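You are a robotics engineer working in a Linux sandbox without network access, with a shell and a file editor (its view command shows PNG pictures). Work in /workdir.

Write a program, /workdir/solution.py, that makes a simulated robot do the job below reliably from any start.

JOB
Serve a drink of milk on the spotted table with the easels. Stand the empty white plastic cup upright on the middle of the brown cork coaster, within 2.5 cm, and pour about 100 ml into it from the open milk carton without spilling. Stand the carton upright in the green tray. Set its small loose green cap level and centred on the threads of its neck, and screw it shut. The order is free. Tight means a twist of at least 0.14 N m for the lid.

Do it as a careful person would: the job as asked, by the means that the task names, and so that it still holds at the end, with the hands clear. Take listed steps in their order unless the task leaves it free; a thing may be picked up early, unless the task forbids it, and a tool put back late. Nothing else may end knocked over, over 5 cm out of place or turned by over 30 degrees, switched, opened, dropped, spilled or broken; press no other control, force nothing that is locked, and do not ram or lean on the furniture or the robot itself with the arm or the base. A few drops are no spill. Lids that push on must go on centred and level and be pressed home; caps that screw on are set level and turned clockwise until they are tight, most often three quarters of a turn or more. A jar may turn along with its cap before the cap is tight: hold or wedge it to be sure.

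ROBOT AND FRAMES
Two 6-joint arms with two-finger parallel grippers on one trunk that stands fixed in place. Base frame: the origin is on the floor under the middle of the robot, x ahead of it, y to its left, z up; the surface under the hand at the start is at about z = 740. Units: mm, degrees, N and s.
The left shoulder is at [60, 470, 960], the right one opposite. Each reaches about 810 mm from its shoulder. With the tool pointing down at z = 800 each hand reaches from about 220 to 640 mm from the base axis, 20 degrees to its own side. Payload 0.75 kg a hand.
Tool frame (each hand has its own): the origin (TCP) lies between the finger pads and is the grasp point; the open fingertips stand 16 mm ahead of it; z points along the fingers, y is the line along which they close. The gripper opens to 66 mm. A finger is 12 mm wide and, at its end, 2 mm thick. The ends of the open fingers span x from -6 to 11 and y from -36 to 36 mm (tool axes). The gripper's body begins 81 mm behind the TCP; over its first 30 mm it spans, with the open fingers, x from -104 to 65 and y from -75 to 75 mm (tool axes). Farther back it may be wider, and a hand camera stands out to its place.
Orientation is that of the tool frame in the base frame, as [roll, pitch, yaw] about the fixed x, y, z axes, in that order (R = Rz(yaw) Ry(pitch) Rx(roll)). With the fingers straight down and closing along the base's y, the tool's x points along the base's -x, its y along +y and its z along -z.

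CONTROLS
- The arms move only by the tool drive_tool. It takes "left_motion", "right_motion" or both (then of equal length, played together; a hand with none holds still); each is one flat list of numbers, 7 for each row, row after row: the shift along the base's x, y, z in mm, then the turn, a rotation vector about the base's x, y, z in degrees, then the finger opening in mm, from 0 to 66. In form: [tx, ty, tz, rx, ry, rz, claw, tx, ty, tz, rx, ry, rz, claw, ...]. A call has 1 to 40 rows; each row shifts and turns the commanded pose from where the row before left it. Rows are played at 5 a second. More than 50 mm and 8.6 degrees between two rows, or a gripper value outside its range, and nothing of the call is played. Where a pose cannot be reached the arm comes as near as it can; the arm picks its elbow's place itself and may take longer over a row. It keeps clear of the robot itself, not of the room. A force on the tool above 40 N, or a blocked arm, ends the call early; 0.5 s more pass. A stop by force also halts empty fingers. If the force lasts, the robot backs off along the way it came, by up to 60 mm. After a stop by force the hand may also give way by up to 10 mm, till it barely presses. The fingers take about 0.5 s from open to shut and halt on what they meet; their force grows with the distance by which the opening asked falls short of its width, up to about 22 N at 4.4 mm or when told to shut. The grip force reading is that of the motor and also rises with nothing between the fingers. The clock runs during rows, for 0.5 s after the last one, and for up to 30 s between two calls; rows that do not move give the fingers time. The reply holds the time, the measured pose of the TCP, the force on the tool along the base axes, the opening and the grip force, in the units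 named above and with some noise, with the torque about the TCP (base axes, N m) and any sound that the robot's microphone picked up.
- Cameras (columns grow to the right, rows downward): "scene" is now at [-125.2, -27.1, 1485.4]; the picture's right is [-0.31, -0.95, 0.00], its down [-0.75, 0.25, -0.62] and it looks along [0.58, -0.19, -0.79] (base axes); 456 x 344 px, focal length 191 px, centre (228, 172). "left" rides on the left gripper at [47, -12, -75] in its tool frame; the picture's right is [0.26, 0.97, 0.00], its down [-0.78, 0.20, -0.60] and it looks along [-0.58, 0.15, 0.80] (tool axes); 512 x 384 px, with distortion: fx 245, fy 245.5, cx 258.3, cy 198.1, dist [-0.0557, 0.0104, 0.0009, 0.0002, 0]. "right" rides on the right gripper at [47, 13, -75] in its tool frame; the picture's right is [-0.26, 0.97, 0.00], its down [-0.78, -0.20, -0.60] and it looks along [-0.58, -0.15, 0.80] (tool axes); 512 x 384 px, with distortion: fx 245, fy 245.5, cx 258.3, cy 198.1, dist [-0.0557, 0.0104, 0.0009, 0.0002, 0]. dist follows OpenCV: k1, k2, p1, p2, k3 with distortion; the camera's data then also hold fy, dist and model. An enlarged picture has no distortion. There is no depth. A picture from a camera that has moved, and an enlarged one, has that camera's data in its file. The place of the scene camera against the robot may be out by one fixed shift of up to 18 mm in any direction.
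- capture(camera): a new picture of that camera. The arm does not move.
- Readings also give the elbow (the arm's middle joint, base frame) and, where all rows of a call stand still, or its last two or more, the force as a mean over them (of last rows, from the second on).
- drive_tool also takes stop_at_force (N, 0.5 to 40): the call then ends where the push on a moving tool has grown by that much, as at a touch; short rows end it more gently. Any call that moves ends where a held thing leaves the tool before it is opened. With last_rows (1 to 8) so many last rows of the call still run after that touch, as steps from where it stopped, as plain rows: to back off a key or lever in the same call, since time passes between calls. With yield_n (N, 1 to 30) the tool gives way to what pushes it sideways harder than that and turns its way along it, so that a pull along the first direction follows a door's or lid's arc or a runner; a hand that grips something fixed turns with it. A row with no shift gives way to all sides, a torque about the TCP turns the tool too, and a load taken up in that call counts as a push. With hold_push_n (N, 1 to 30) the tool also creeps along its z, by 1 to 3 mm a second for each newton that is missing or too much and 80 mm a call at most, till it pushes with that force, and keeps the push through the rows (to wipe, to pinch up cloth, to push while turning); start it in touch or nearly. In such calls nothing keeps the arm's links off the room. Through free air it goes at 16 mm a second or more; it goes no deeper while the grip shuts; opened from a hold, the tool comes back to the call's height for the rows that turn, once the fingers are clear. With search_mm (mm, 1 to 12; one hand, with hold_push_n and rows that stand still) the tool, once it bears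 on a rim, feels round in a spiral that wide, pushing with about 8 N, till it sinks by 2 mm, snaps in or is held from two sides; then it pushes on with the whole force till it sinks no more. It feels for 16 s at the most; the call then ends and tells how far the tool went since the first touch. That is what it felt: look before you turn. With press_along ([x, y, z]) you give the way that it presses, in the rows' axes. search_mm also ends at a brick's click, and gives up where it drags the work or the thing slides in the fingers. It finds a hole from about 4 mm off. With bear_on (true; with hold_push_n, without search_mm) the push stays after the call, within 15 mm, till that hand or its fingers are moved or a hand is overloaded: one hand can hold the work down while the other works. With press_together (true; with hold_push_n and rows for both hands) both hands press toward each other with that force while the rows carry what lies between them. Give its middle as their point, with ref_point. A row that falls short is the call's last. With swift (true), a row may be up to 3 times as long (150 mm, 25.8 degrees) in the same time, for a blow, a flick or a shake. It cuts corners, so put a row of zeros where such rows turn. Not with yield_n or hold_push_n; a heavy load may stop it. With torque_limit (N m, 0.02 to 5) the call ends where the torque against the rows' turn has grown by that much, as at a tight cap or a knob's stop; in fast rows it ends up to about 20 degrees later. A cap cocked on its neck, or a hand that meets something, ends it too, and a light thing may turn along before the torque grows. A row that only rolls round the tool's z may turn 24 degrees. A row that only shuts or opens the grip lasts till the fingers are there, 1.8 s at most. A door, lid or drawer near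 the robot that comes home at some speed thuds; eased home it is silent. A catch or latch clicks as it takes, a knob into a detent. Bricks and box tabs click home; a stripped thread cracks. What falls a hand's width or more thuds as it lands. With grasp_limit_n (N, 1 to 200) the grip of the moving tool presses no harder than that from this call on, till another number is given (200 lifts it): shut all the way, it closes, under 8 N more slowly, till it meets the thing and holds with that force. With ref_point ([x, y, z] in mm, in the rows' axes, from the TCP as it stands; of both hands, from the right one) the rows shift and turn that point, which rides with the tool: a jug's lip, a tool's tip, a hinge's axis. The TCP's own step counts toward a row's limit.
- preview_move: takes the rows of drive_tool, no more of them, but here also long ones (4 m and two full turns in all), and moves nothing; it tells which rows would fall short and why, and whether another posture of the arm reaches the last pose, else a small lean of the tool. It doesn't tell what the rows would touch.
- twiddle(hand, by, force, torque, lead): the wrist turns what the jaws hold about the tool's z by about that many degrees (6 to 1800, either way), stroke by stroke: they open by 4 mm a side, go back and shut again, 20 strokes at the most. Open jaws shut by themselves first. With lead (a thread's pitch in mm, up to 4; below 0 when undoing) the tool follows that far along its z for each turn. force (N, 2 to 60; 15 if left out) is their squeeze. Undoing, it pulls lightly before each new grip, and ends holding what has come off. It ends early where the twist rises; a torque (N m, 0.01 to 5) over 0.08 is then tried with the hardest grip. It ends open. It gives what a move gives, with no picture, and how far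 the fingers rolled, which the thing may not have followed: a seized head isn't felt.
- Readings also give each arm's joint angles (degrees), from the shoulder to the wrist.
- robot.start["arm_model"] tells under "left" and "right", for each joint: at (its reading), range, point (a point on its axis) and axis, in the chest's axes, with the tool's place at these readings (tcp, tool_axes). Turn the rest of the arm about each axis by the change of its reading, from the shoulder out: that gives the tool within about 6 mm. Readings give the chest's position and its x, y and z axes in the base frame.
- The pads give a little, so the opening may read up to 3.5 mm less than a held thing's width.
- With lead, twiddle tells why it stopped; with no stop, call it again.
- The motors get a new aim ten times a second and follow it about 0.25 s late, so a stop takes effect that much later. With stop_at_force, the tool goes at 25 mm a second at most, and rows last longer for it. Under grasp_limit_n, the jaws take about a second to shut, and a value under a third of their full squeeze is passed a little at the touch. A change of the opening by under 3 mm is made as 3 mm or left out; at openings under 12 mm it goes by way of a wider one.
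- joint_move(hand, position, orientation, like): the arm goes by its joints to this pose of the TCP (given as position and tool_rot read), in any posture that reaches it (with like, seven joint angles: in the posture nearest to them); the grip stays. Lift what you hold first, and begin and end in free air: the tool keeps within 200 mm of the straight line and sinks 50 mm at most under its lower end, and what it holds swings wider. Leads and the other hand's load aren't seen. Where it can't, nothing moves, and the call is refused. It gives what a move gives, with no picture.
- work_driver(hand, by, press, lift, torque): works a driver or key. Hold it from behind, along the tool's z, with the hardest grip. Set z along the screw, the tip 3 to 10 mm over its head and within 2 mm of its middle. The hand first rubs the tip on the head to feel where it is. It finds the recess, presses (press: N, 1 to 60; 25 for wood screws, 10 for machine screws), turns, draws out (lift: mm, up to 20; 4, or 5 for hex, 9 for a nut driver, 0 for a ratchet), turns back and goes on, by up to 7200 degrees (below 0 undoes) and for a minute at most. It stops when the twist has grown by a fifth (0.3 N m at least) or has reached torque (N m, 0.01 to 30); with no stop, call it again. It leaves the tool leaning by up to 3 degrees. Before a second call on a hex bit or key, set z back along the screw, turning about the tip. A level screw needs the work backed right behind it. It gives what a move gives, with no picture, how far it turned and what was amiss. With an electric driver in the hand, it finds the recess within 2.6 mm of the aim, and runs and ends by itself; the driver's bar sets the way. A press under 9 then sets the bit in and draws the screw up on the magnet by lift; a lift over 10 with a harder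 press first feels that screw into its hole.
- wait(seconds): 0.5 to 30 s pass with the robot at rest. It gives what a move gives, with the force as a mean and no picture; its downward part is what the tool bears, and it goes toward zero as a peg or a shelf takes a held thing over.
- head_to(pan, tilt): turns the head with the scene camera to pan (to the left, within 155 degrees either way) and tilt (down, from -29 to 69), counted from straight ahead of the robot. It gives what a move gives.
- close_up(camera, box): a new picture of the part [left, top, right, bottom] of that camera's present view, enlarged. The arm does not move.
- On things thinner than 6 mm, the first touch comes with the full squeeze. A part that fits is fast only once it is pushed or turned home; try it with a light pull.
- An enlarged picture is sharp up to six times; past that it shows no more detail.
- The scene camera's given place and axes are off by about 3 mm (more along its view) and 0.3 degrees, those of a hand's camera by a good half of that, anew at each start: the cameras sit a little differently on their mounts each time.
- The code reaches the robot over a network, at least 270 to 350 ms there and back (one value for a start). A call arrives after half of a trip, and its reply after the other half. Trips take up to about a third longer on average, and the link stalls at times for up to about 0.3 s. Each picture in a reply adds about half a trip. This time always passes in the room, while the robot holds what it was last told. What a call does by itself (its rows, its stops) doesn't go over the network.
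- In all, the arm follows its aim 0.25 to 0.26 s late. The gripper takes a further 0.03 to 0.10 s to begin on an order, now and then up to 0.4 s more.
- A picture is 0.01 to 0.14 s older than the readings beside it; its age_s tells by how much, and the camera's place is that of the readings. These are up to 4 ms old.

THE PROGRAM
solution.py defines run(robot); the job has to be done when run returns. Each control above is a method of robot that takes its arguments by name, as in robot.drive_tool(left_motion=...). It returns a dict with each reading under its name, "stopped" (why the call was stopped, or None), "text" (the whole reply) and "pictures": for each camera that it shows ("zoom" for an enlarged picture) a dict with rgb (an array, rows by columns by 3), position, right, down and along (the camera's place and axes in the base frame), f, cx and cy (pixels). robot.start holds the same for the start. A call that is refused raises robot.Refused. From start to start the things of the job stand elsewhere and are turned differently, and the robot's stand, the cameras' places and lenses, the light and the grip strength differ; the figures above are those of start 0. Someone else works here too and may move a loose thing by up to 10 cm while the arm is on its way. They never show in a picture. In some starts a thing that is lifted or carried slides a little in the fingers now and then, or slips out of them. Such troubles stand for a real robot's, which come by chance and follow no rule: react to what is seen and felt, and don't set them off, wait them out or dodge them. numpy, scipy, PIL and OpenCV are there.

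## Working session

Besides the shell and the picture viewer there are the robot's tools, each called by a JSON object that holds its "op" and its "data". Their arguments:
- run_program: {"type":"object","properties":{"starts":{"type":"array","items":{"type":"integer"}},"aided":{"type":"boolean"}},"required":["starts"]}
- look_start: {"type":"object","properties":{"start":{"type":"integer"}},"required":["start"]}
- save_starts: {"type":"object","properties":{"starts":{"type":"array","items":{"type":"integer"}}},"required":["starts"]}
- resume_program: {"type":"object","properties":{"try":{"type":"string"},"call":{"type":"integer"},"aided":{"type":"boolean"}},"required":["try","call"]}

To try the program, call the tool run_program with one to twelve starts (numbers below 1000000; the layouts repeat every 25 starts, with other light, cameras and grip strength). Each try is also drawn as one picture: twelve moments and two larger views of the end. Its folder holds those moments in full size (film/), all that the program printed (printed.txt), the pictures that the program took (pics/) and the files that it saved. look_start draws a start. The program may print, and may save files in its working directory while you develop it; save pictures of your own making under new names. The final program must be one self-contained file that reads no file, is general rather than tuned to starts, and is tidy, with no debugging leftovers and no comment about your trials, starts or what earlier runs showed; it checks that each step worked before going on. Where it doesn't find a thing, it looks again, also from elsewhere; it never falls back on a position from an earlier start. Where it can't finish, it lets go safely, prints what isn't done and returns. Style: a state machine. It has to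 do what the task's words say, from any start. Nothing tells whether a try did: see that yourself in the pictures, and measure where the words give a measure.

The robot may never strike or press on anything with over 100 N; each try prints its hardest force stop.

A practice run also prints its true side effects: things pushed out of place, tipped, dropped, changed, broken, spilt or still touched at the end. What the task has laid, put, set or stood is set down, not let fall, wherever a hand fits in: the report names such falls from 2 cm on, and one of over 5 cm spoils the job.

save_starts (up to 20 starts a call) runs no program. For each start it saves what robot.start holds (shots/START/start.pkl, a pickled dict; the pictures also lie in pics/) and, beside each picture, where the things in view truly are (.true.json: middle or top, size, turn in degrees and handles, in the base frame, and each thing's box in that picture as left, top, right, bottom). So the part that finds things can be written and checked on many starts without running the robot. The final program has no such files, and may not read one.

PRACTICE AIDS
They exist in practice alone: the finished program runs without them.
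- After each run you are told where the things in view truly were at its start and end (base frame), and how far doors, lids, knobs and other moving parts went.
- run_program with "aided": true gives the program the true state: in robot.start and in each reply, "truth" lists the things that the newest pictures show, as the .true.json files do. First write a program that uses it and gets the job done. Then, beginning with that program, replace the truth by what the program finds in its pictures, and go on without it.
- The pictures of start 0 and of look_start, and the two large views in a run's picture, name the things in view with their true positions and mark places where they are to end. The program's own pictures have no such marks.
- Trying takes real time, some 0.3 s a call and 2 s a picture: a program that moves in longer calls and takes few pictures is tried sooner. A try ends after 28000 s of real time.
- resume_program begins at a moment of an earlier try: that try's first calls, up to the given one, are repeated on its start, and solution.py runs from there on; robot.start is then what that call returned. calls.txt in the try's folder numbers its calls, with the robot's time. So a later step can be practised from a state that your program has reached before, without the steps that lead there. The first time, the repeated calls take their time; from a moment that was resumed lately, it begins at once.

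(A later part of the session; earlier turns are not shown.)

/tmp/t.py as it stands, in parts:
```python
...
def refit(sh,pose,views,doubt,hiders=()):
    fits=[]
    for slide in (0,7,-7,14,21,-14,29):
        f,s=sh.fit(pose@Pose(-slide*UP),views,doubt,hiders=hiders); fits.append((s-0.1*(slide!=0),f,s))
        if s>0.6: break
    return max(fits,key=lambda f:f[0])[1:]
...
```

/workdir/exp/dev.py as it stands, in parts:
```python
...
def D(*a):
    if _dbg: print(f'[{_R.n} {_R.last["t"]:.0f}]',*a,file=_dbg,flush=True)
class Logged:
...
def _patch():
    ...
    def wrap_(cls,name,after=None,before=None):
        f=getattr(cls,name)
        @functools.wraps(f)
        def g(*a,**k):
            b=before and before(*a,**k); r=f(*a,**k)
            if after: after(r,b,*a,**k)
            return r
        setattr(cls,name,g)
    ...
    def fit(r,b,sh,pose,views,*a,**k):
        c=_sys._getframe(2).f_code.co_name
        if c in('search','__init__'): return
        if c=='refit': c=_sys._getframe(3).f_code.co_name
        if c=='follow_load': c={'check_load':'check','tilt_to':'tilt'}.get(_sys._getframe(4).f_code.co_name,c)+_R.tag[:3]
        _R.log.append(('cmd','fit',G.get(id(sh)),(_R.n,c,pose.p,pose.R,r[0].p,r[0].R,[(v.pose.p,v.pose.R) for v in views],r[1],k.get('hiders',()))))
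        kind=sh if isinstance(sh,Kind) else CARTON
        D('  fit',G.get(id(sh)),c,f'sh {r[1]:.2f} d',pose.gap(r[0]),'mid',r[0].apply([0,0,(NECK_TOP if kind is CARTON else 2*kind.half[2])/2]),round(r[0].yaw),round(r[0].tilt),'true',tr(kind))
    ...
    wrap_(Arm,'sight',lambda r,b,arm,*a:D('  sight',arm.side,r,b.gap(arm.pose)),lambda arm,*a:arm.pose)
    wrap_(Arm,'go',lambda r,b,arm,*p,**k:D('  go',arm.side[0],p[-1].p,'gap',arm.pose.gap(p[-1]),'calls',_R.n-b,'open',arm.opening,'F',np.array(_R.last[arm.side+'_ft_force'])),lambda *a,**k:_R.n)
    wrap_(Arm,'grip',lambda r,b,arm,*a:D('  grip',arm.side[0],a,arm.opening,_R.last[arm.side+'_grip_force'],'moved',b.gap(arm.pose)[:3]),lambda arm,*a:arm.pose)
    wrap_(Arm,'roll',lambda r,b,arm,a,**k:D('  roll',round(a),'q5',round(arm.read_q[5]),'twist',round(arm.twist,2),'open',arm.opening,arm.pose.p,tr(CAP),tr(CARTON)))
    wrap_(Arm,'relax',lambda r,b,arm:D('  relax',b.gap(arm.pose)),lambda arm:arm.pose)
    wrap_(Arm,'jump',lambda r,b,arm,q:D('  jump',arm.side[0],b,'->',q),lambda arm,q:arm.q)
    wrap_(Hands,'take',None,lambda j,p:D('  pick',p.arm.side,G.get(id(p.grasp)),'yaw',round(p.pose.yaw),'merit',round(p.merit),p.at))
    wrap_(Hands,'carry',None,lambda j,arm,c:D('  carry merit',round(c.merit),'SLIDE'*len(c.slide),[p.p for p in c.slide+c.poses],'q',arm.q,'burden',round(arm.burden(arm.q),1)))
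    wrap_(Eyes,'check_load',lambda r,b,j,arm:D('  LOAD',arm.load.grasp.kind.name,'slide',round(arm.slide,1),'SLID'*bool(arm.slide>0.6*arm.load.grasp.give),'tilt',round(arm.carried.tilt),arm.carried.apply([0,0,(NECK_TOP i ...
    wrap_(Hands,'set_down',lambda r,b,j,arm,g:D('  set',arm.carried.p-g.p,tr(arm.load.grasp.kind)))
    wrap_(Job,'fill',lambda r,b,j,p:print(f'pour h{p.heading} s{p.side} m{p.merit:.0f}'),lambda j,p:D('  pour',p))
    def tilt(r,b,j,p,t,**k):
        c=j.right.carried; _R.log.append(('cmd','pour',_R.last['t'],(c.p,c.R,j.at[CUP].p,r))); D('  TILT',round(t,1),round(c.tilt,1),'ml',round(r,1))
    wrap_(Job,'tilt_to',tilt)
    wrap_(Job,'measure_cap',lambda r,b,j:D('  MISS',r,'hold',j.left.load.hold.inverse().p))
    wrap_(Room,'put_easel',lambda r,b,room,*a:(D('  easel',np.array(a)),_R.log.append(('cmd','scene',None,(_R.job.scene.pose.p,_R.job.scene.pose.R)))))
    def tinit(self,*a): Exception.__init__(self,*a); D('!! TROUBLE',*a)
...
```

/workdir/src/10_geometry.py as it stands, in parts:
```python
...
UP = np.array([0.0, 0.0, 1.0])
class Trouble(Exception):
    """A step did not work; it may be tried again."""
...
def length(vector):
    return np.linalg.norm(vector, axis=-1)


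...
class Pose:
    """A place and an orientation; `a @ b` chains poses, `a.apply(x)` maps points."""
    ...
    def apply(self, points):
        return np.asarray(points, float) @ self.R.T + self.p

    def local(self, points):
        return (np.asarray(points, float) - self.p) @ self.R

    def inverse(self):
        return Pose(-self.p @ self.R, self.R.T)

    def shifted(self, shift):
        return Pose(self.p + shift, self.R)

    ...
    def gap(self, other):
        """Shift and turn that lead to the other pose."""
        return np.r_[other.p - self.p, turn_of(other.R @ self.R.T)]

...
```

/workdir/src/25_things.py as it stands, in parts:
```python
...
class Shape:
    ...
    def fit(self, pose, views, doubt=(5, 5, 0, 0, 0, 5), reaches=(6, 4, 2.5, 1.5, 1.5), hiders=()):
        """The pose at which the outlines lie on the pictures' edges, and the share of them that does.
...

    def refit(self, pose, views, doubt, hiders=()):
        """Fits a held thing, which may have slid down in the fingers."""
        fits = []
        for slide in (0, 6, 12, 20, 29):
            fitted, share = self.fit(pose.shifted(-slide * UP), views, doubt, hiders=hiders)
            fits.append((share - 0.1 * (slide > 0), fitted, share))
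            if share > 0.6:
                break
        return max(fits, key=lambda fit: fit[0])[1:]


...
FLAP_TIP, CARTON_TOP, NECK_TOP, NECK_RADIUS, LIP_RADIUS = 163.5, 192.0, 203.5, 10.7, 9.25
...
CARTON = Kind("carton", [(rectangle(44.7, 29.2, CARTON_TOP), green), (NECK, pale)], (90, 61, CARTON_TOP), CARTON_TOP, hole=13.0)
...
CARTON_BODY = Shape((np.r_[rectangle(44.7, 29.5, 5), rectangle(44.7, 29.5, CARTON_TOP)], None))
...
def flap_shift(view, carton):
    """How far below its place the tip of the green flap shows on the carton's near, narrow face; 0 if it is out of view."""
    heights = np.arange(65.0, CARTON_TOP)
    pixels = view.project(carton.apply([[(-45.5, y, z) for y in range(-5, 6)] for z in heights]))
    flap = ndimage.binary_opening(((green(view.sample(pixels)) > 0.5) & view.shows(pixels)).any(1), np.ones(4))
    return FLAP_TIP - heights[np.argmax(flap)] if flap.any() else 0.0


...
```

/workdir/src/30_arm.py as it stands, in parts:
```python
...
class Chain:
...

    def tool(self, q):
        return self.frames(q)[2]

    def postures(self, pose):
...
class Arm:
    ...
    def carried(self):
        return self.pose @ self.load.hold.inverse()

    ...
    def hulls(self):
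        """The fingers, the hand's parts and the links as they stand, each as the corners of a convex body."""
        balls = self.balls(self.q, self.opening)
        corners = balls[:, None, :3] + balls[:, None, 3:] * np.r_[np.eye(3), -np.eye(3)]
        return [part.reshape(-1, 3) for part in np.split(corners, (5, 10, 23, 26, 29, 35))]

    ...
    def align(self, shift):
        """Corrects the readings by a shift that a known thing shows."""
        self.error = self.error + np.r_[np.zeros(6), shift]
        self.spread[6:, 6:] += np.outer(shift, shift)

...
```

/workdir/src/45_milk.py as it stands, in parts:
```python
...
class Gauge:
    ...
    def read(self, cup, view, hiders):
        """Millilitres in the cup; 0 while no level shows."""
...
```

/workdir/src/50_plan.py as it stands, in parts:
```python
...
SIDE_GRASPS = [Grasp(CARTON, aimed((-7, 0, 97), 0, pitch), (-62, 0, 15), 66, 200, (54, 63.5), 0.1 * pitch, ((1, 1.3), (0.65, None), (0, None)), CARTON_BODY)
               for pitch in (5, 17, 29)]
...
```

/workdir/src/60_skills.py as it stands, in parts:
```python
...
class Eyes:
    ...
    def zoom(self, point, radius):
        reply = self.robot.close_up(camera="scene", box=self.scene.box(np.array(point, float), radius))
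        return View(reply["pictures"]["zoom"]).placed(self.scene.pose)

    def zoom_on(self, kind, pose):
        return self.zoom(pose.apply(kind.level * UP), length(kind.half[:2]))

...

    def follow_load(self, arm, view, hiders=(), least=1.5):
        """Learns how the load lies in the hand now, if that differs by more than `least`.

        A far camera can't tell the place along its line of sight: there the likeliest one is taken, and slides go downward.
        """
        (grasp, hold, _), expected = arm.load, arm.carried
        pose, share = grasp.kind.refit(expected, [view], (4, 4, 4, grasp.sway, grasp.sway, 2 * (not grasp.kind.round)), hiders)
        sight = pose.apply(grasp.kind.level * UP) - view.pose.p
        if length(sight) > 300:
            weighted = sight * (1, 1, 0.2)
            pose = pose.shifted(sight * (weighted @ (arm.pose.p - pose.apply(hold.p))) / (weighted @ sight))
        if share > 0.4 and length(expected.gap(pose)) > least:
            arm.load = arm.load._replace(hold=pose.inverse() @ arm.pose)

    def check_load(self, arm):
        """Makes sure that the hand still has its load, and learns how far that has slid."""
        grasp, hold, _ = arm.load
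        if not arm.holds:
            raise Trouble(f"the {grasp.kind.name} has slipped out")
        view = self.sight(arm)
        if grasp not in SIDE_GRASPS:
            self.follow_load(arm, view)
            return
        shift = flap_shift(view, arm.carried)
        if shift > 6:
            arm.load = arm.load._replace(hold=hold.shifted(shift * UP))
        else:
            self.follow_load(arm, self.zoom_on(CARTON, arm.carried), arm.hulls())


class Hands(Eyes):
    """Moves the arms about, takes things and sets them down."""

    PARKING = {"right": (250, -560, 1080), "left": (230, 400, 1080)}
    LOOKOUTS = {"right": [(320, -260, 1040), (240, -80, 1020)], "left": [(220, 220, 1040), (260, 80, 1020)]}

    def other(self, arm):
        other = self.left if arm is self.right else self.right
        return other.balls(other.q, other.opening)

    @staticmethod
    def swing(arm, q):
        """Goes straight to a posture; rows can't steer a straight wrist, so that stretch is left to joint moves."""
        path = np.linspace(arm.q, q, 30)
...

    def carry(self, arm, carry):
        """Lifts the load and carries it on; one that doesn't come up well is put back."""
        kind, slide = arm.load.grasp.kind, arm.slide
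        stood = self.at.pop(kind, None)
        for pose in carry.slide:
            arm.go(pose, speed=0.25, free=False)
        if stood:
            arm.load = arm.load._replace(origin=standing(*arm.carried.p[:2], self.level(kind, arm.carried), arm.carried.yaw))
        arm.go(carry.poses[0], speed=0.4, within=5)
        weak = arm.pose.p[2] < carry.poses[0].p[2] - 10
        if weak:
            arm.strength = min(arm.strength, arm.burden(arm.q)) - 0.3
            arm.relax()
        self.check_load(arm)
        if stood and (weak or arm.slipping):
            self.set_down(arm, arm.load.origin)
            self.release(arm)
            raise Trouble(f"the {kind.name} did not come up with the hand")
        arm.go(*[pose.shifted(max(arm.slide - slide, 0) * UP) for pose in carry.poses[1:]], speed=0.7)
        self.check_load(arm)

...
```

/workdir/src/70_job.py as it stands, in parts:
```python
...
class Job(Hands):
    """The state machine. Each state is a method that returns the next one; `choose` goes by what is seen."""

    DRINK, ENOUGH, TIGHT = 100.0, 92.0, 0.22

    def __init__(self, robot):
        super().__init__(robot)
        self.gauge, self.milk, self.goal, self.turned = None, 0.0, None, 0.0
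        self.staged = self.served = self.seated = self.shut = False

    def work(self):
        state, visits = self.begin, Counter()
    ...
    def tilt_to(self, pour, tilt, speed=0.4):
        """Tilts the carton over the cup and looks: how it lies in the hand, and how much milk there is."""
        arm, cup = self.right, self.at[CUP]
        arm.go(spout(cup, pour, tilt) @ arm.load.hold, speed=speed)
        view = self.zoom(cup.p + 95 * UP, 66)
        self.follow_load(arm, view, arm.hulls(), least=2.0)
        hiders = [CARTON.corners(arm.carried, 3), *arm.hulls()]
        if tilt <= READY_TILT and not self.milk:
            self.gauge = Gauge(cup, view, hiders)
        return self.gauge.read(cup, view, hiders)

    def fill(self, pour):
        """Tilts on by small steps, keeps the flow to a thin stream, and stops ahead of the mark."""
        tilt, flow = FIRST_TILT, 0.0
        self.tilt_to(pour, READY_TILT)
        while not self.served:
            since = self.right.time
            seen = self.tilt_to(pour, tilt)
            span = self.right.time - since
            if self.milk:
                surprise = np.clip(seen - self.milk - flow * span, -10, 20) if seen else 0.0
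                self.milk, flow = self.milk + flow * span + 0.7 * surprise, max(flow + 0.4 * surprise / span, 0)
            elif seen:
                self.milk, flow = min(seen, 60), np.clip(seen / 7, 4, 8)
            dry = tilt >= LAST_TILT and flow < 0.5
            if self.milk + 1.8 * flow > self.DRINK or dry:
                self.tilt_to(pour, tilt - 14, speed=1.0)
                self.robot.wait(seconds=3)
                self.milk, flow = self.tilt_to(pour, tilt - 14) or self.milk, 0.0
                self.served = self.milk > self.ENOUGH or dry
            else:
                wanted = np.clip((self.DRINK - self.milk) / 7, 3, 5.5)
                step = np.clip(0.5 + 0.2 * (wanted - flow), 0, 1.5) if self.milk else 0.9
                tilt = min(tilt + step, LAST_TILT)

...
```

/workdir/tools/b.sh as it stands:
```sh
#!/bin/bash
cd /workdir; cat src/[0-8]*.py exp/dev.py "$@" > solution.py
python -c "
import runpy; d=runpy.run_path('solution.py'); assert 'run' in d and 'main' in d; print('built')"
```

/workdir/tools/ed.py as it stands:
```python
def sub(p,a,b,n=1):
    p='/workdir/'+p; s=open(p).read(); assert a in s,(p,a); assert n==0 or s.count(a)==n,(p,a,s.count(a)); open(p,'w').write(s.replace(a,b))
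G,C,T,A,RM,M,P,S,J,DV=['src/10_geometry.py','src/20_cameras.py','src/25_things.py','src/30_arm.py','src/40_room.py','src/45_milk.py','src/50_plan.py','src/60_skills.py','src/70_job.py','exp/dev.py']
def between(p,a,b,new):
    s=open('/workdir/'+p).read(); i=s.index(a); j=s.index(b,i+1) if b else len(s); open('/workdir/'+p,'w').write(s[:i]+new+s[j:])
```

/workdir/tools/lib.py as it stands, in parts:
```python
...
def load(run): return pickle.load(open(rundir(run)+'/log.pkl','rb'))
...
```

```bash
cd /workdir && cat > /tmp/e.py <<'E'
exec(open('/workdir/tools/ed.py').read())
s=open(S).read()
a=s.index('    def follow_load(self'); b=s.index('\n\nclass Hands')
s=s[:a]+'''    def check_load(self, arm):
        """Makes sure that the hand still has its load, and learns from the hand's camera how that lies in the fingers."""
        grasp = arm.load.grasp
        if not arm.holds:
            raise Trouble(f"the {grasp.kind.name} has slipped out")
        view = self.sight(arm)
        if grasp in SIDE_GRASPS:
            pose, share = CARTON_BODY.fit(arm.carried, [view], (6, 2, 0, 0, 6, 0))
            pose = pose if share > 0.25 else arm.carried
            arm.learn(pose @ Pose(-flap_shift(view, pose) * UP))
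        else:
            pose, share = grasp.kind.refit(arm.carried, view, (4, 4, 4, grasp.sway, grasp.sway, 2 * (not grasp.kind.round)))
            arm.learn(pose if share > 0.4 else arm.carried)

    def check_carton(self, arm, view):
        """Learns from afar how far the carton has slid lengthwise, which its long edges don't tell the hand's camera.

        Along the line of sight the likeliest place is taken. What is left across the carton lies with the arm's readings.
        """
        expected, top = arm.carried, CARTON_TOP * UP
        pose, share = CARTON.refit(expected, view, (3, 3, 6, 0.5, 0.5, 0.5), arm.hulls())
        shift, sight = expected.local(pose.apply(top)) - top, top - expected.local(view.pose.p)
        weighted = sight * (1, 1, 0.1)
        shift -= sight * (weighted @ shift) / (weighted @ sight)
        if share > 0.27:
            arm.learn(expected @ Pose(shift[2] * UP))
        if share > 0.6 and length(shift[:2]) > 2:
            arm.align(expected.R[:, :2] @ shift[:2])
'''+s[b:]
open(S,'w').write(s)
sub(S,'''        self.check_load(arm)
        if stood and''','''        self.check_hold(arm)
        if stood and''')
sub(S,'''speed=0.7)
        self.check_load(arm)''','''speed=0.7)
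        self.check_hold(arm)''')
sub(S,'''    def carry(self, arm, carry):''','''    def check_hold(self, arm):
        self.check_load(arm)
        if arm.load.grasp in SIDE_GRASPS:
            self.check_carton(arm, self.zoom_on(CARTON, arm.carried))

    def carry(self, arm, carry):''')
sub(T,'''    def refit(self, pose, views, doubt, hiders=()):
        """Fits a held thing, which may have slid down in the fingers."""
        fits = []
        for slide in (0, 6, 12, 20, 29):
            fitted, share = self.fit(pose.shifted(-slide * UP), views, doubt, hiders=hiders)
            fits.append((share - 0.1 * (slide > 0), fitted, share))''','''    def refit(self, pose, view, doubt, hiders=()):
        """Fits a held thing, which may have slid in the fingers: downward or, if it is tipped over, either way."""
        fits = []
        for slide in (0, 6, 13, 20, 29) + (-7, -14) * (pose.tilt > 85):
            fitted, share = self.fit(pose @ Pose(-slide * UP), [view], doubt, hiders=hiders)
            fits.append((share - 0.1 * (slide != 0), fitted, share))''')
sub(T,'''    return FLAP_TIP - heights[np.argmax(flap)] if flap.any() else 0.0''','''    shift = FLAP_TIP - heights[np.argmax(flap)]
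    return shift if flap.any() and shift > 6 else 0.0''')
sub(T,'''narrow face; 0 if it is out of view."""''','''narrow face, if that is plain."""''')
sub(A,'''    def tool(self, q):
        return self.chain.tool(q).shifted(self.error[6:])
''','''    def learn(self, pose):
        """Takes the load to lie at this pose, unless that differs by no more than a fit's noise."""
        if length(self.carried.gap(pose)) > 1.8:
            self.load = self.load._replace(hold=pose.inverse() @ self.pose)

    def tool(self, q):
        return self.chain.tool(q).shifted(self.error[6:])
''')
sub(J,'''        view = self.zoom(cup.p + 95 * UP, 66)
        self.follow_load(arm, view, arm.hulls(), least=2.0)
''','''        self.check_load(arm)
        view = self.zoom(cup.p + 95 * UP, 66)
        self.check_carton(arm, view)
''')
sub(J,"DRINK, ENOUGH, TIGHT = 100.0, 92.0, 0.22","DRINK, ENOUGH, TIGHT = 100.0, 88.0, 0.22")
sub(J,"if self.milk + 1.8 * flow > self.DRINK or dry:","if self.milk + (0.5 + span / 2) * flow > self.DRINK or dry:")
sub(DV,"""        if c=='follow_load': c={'check_load':'check','tilt_to':'tilt'}.get(_sys._getframe(4).f_code.co_name,c)+_R.tag[:3]
""","""        if c in('check_load','check_carton'):
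            c=c[6:10]+_R.tag[:3]
            if _R.tag=='pour' and _sys._getframe(2).f_code.co_name=='refit': return
""")
sub(DV,"wrap_(Eyes,'check_load',","wrap_(Shape,'refit',lambda r,b,sh,pose,*a:_R.tag=='pour' and D(f'  refit {r[1]:.2f}',pose.local(r[0].apply(192*UP))-192*UP))\n    wrap_(Arm,'learn',lambda r,b,arm,p:b is not arm.load and D('  LEARN',(arm.load.hold.inverse()@b.hold).apply([0,0,0])*0+b.hold.p-arm.load.hold.p,b.hold.gap(arm.load.hold)[3:]),lambda arm,p:arm.load)\n    wrap_(Arm,'align',lambda r,b,arm,s:D('  ALIGN',s))\n    wrap_(Hands,'check_hold',")
E
python /tmp/e.py; grep -n "refit\|follow_load" src/*.py; tools/b.sh; cat /tmp/pl_sides.txt
```

```text
src/25_things.py:121:    def refit(self, pose, view, doubt, hiders=()):
src/60_skills.py:101:            pose, share = grasp.kind.refit(arm.carried, view, (4, 4, 4, grasp.sway, grasp.sway, 2 * (not grasp.kind.round)))
src/60_skills.py:110:        pose, share = CARTON.refit(expected, view, (3, 3, 6, 0.5, 0.5, 0.5), arm.hulls())
built
0  [cup (11, 'rR1 y-23 m16 q2=58') serve (14, 'rS1 y52 m14 q2=134')] stage 18 rT1 y52 m25 q2=99  -> [  0. -15.   4.] [cup (18, 'rR4 y-123 m25 q2=69') serve (18, 'rS0 y90 m25 q2=105')] pour h180 s90 m22+7.5 c18  stand None 0s 21s
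1  [cup (18, 'rR0 y106 m25 q2=66') serve (14, 'rS1 y55 m14 q2=124')] stage 14 rT1 y55 m25 q2=86  -> [ -85. -154.    0.] [cup (18, 'rR0 y106 m25 q2=66') serve (14, 'rS1 y75 m19 q2=124')] pour h250 s-90 m14+5.0 c16  stand None 0s 24s
2  [cup (18, 'rR0 y170 m25 q2=98') serve None] stage 20 rT5 y-14 m20 q2=85  -> [-36. -15.   4.] [cup (18, 'rR0 y170 m25 q2=98') serve (21, 'rS1 y75 m21 q2=107')] pour h190 s90 m22+7.5 c24  stand None 0s 18s
3  [cup (18, 'rR4 y-25 m25 q2=76') serve None] stage 17 rT1 y135 m25 q2=103  -> [-18. -15.   4.] [cup (18, 'rR4 y-25 m25 q2=76') serve (17, 'rS0 y75 m25 q2=114')] pour h90 s75 m25+5.4 c17  stand None 0s 16s
```

```bash
sleep 420; cat /tmp/pl_sides.txt | sed -e 's/ q2=[0-9]*//g; s/stand None 0s//' | cut -c1-250
```

```text
0  [cup (11, 'rR1 y-23 m16') serve (14, 'rS1 y52 m14')] stage 18 rT1 y52 m25  -> [  0. -15.   4.] [cup (18, 'rR4 y-123 m25') serve (18, 'rS0 y90 m25')] pour h180 s90 m22+7.5 c18   21s
1  [cup (18, 'rR0 y106 m25') serve (14, 'rS1 y55 m14')] stage 14 rT1 y55 m25  -> [ -85. -154.    0.] [cup (18, 'rR0 y106 m25') serve (14, 'rS1 y75 m19')] pour h250 s-90 m14+5.0 c16   24s
2  [cup (18, 'rR0 y170 m25') serve None] stage 20 rT5 y-14 m20  -> [-36. -15.   4.] [cup (18, 'rR0 y170 m25') serve (21, 'rS1 y75 m21')] pour h190 s90 m22+7.5 c24   18s
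3  [cup (18, 'rR4 y-25 m25') serve None] stage 17 rT1 y135 m25  -> [-18. -15.   4.] [cup (18, 'rR4 y-25 m25') serve (17, 'rS0 y75 m25')] pour h90 s75 m25+5.4 c17   16s
4  [cup (18, 'rR0 y77 m25') serve (10, 'rS2 y65 m10')] stage 17 lT4 y-115 m20  -> [ -78. -148.    0.] [cup (18, 'rR0 y77 m25') serve (20, 'rS0 y75 m20')] pour h90 s75 m21+5.4 c25   19s
5  [cup (18, 'rR4 y-11 m25') serve None] stage 17 rT0 y-176 m25  -> [-18. -15.   4.] [cup (18, 'rR4 y-51 m25') serve (17, 'rS0 y105 m21')] pour h180 s75 m25+5.4 c17   17s
6  [cup (22, 'rR4 y-69 m25') serve None] stage 16 rT1 y117 m25  -> [-18. -15.   4.] [cup (18, 'rR4 y-69 m25') serve (16, 'rS0 y75 m25')] pour h80 s75 m20+5.4 c16   18s
7  [cup (18, 'rR0 y-179 m25') serve None] stage 18 rT0 y-144 m25  -> [  0. -15.   4.] [cup (18, 'rR4 y-79 m25') serve (18, 'rS0 y105 m25')] pour h180 s75 m18+5.4 c20   16s
8  [cup (25, 'rR0 y85 m25') serve None] stage 16 rT1 y46 m25  -> [ -62. -145.    0.] [cup (18, 'rR0 y85 m25') serve (21, 'rS1 y30 m21')] pour h180 s90 m25+7.1 c22   26s
9  [cup (18, 'rR0 y89 m25') serve (16, 'rS1 y57 m21')] pour h90 s90 m19+7.5 c16   4s
10  [cup (21, 'rR4 y-38 m25') serve None] stage 12 rT0 y99 m25  -> [ -66. -145.    0.] [cup (18, 'rR4 y-38 m25') serve (12, 'rS1 y90 m21')] pour h240 s-90 m12+7.5 c22   25s
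11  [cup (18, 'rR4 y-28 m25') serve None] stage 17 rT0 y-172 m25  -> [-36. -15.   4.] [cup (18, 'rR4 y-28 m25') serve (18, 'rS0 y75 m25')] pour h90 s75 m25+5.4 c18   12s
12  [cup (16, 'rR2 y71 m16') serve (5, 'rS2 y82 m7')] stage 12 rS1 y82 m12 SLIDE -> [ -67. -153.    0.] [cup (18, 'rR3 y51 m25') serve (21, 'rS1 y45 m21')] pour h100 s90 m24+7.5 c25   63s
13  [cup (11, 'rR5 y-108 m14') serve None] stage 14 rT6 y107 m14  -> [0. 0. 4.] [cup (15, 'rR2 y-28 m25') serve (21, 'rS1 y75 m21')] pour h190 s90 m25+7.5 c25   29s
14  [cup (18, 'rR0 y176 m25') serve None] stage 15 rT5 y107 m20  -> [ 18. -15.   4.] [cup (18, 'rR4 y-44 m25') serve (15, 'rS1 y75 m21')] pour h100 s75 m15+5.4 c18   22s
15  [cup (18, 'rR0 y88 m25') serve None] stage 10 lS1 y-38 m17 SLIDE -> [ -85. -193.    0.] [cup (18, 'rR0 y88 m25') serve (10, 'rS1 y75 m15')] pour h90 s90 m10+7.5 c15   42s
16  [cup (18, 'rR0 y96 m25') serve (11, 'rS2 y23 m11')] stage 13 lT6 y23 m14 SLIDE -> [ -47. -144.    0.] [cup (18, 'rR0 y96 m25') serve (13, 'rS1 y30 m13')] pour h110 s90 m22+7.5 c13   42s
17  [cup (18, 'rR2 y69 m25') serve (11, 'rS2 y11 m11')] stage 15 rT4 y11 m20  -> [  67. -151.    0.] [cup (18, 'rR4 y-31 m25') serve (15, 'rS1 y0 m21')] pour h100 s75 m15+5.4 c16   36s
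18  [cup (18, 'rR0 y85 m25') serve (11, 'rS2 y18 m11')] stage 14 rT5 y18 m20  -> [-36. -15.   4.] [cup (18, 'rR0 y85 m25') serve (14, 'rS1 y75 m21')] pour h180 s90 m14+7.3 c25   13s
19  [cup (18, 'rR4 y-21 m25') serve None] stage 15 rT4 y100 m20  -> [-36. -15.   4.] [cup (18, 'rR4 y-21 m25') serve (15, 'rS1 y75 m21')] pour h100 s75 m16+5.0 c15   12s
```

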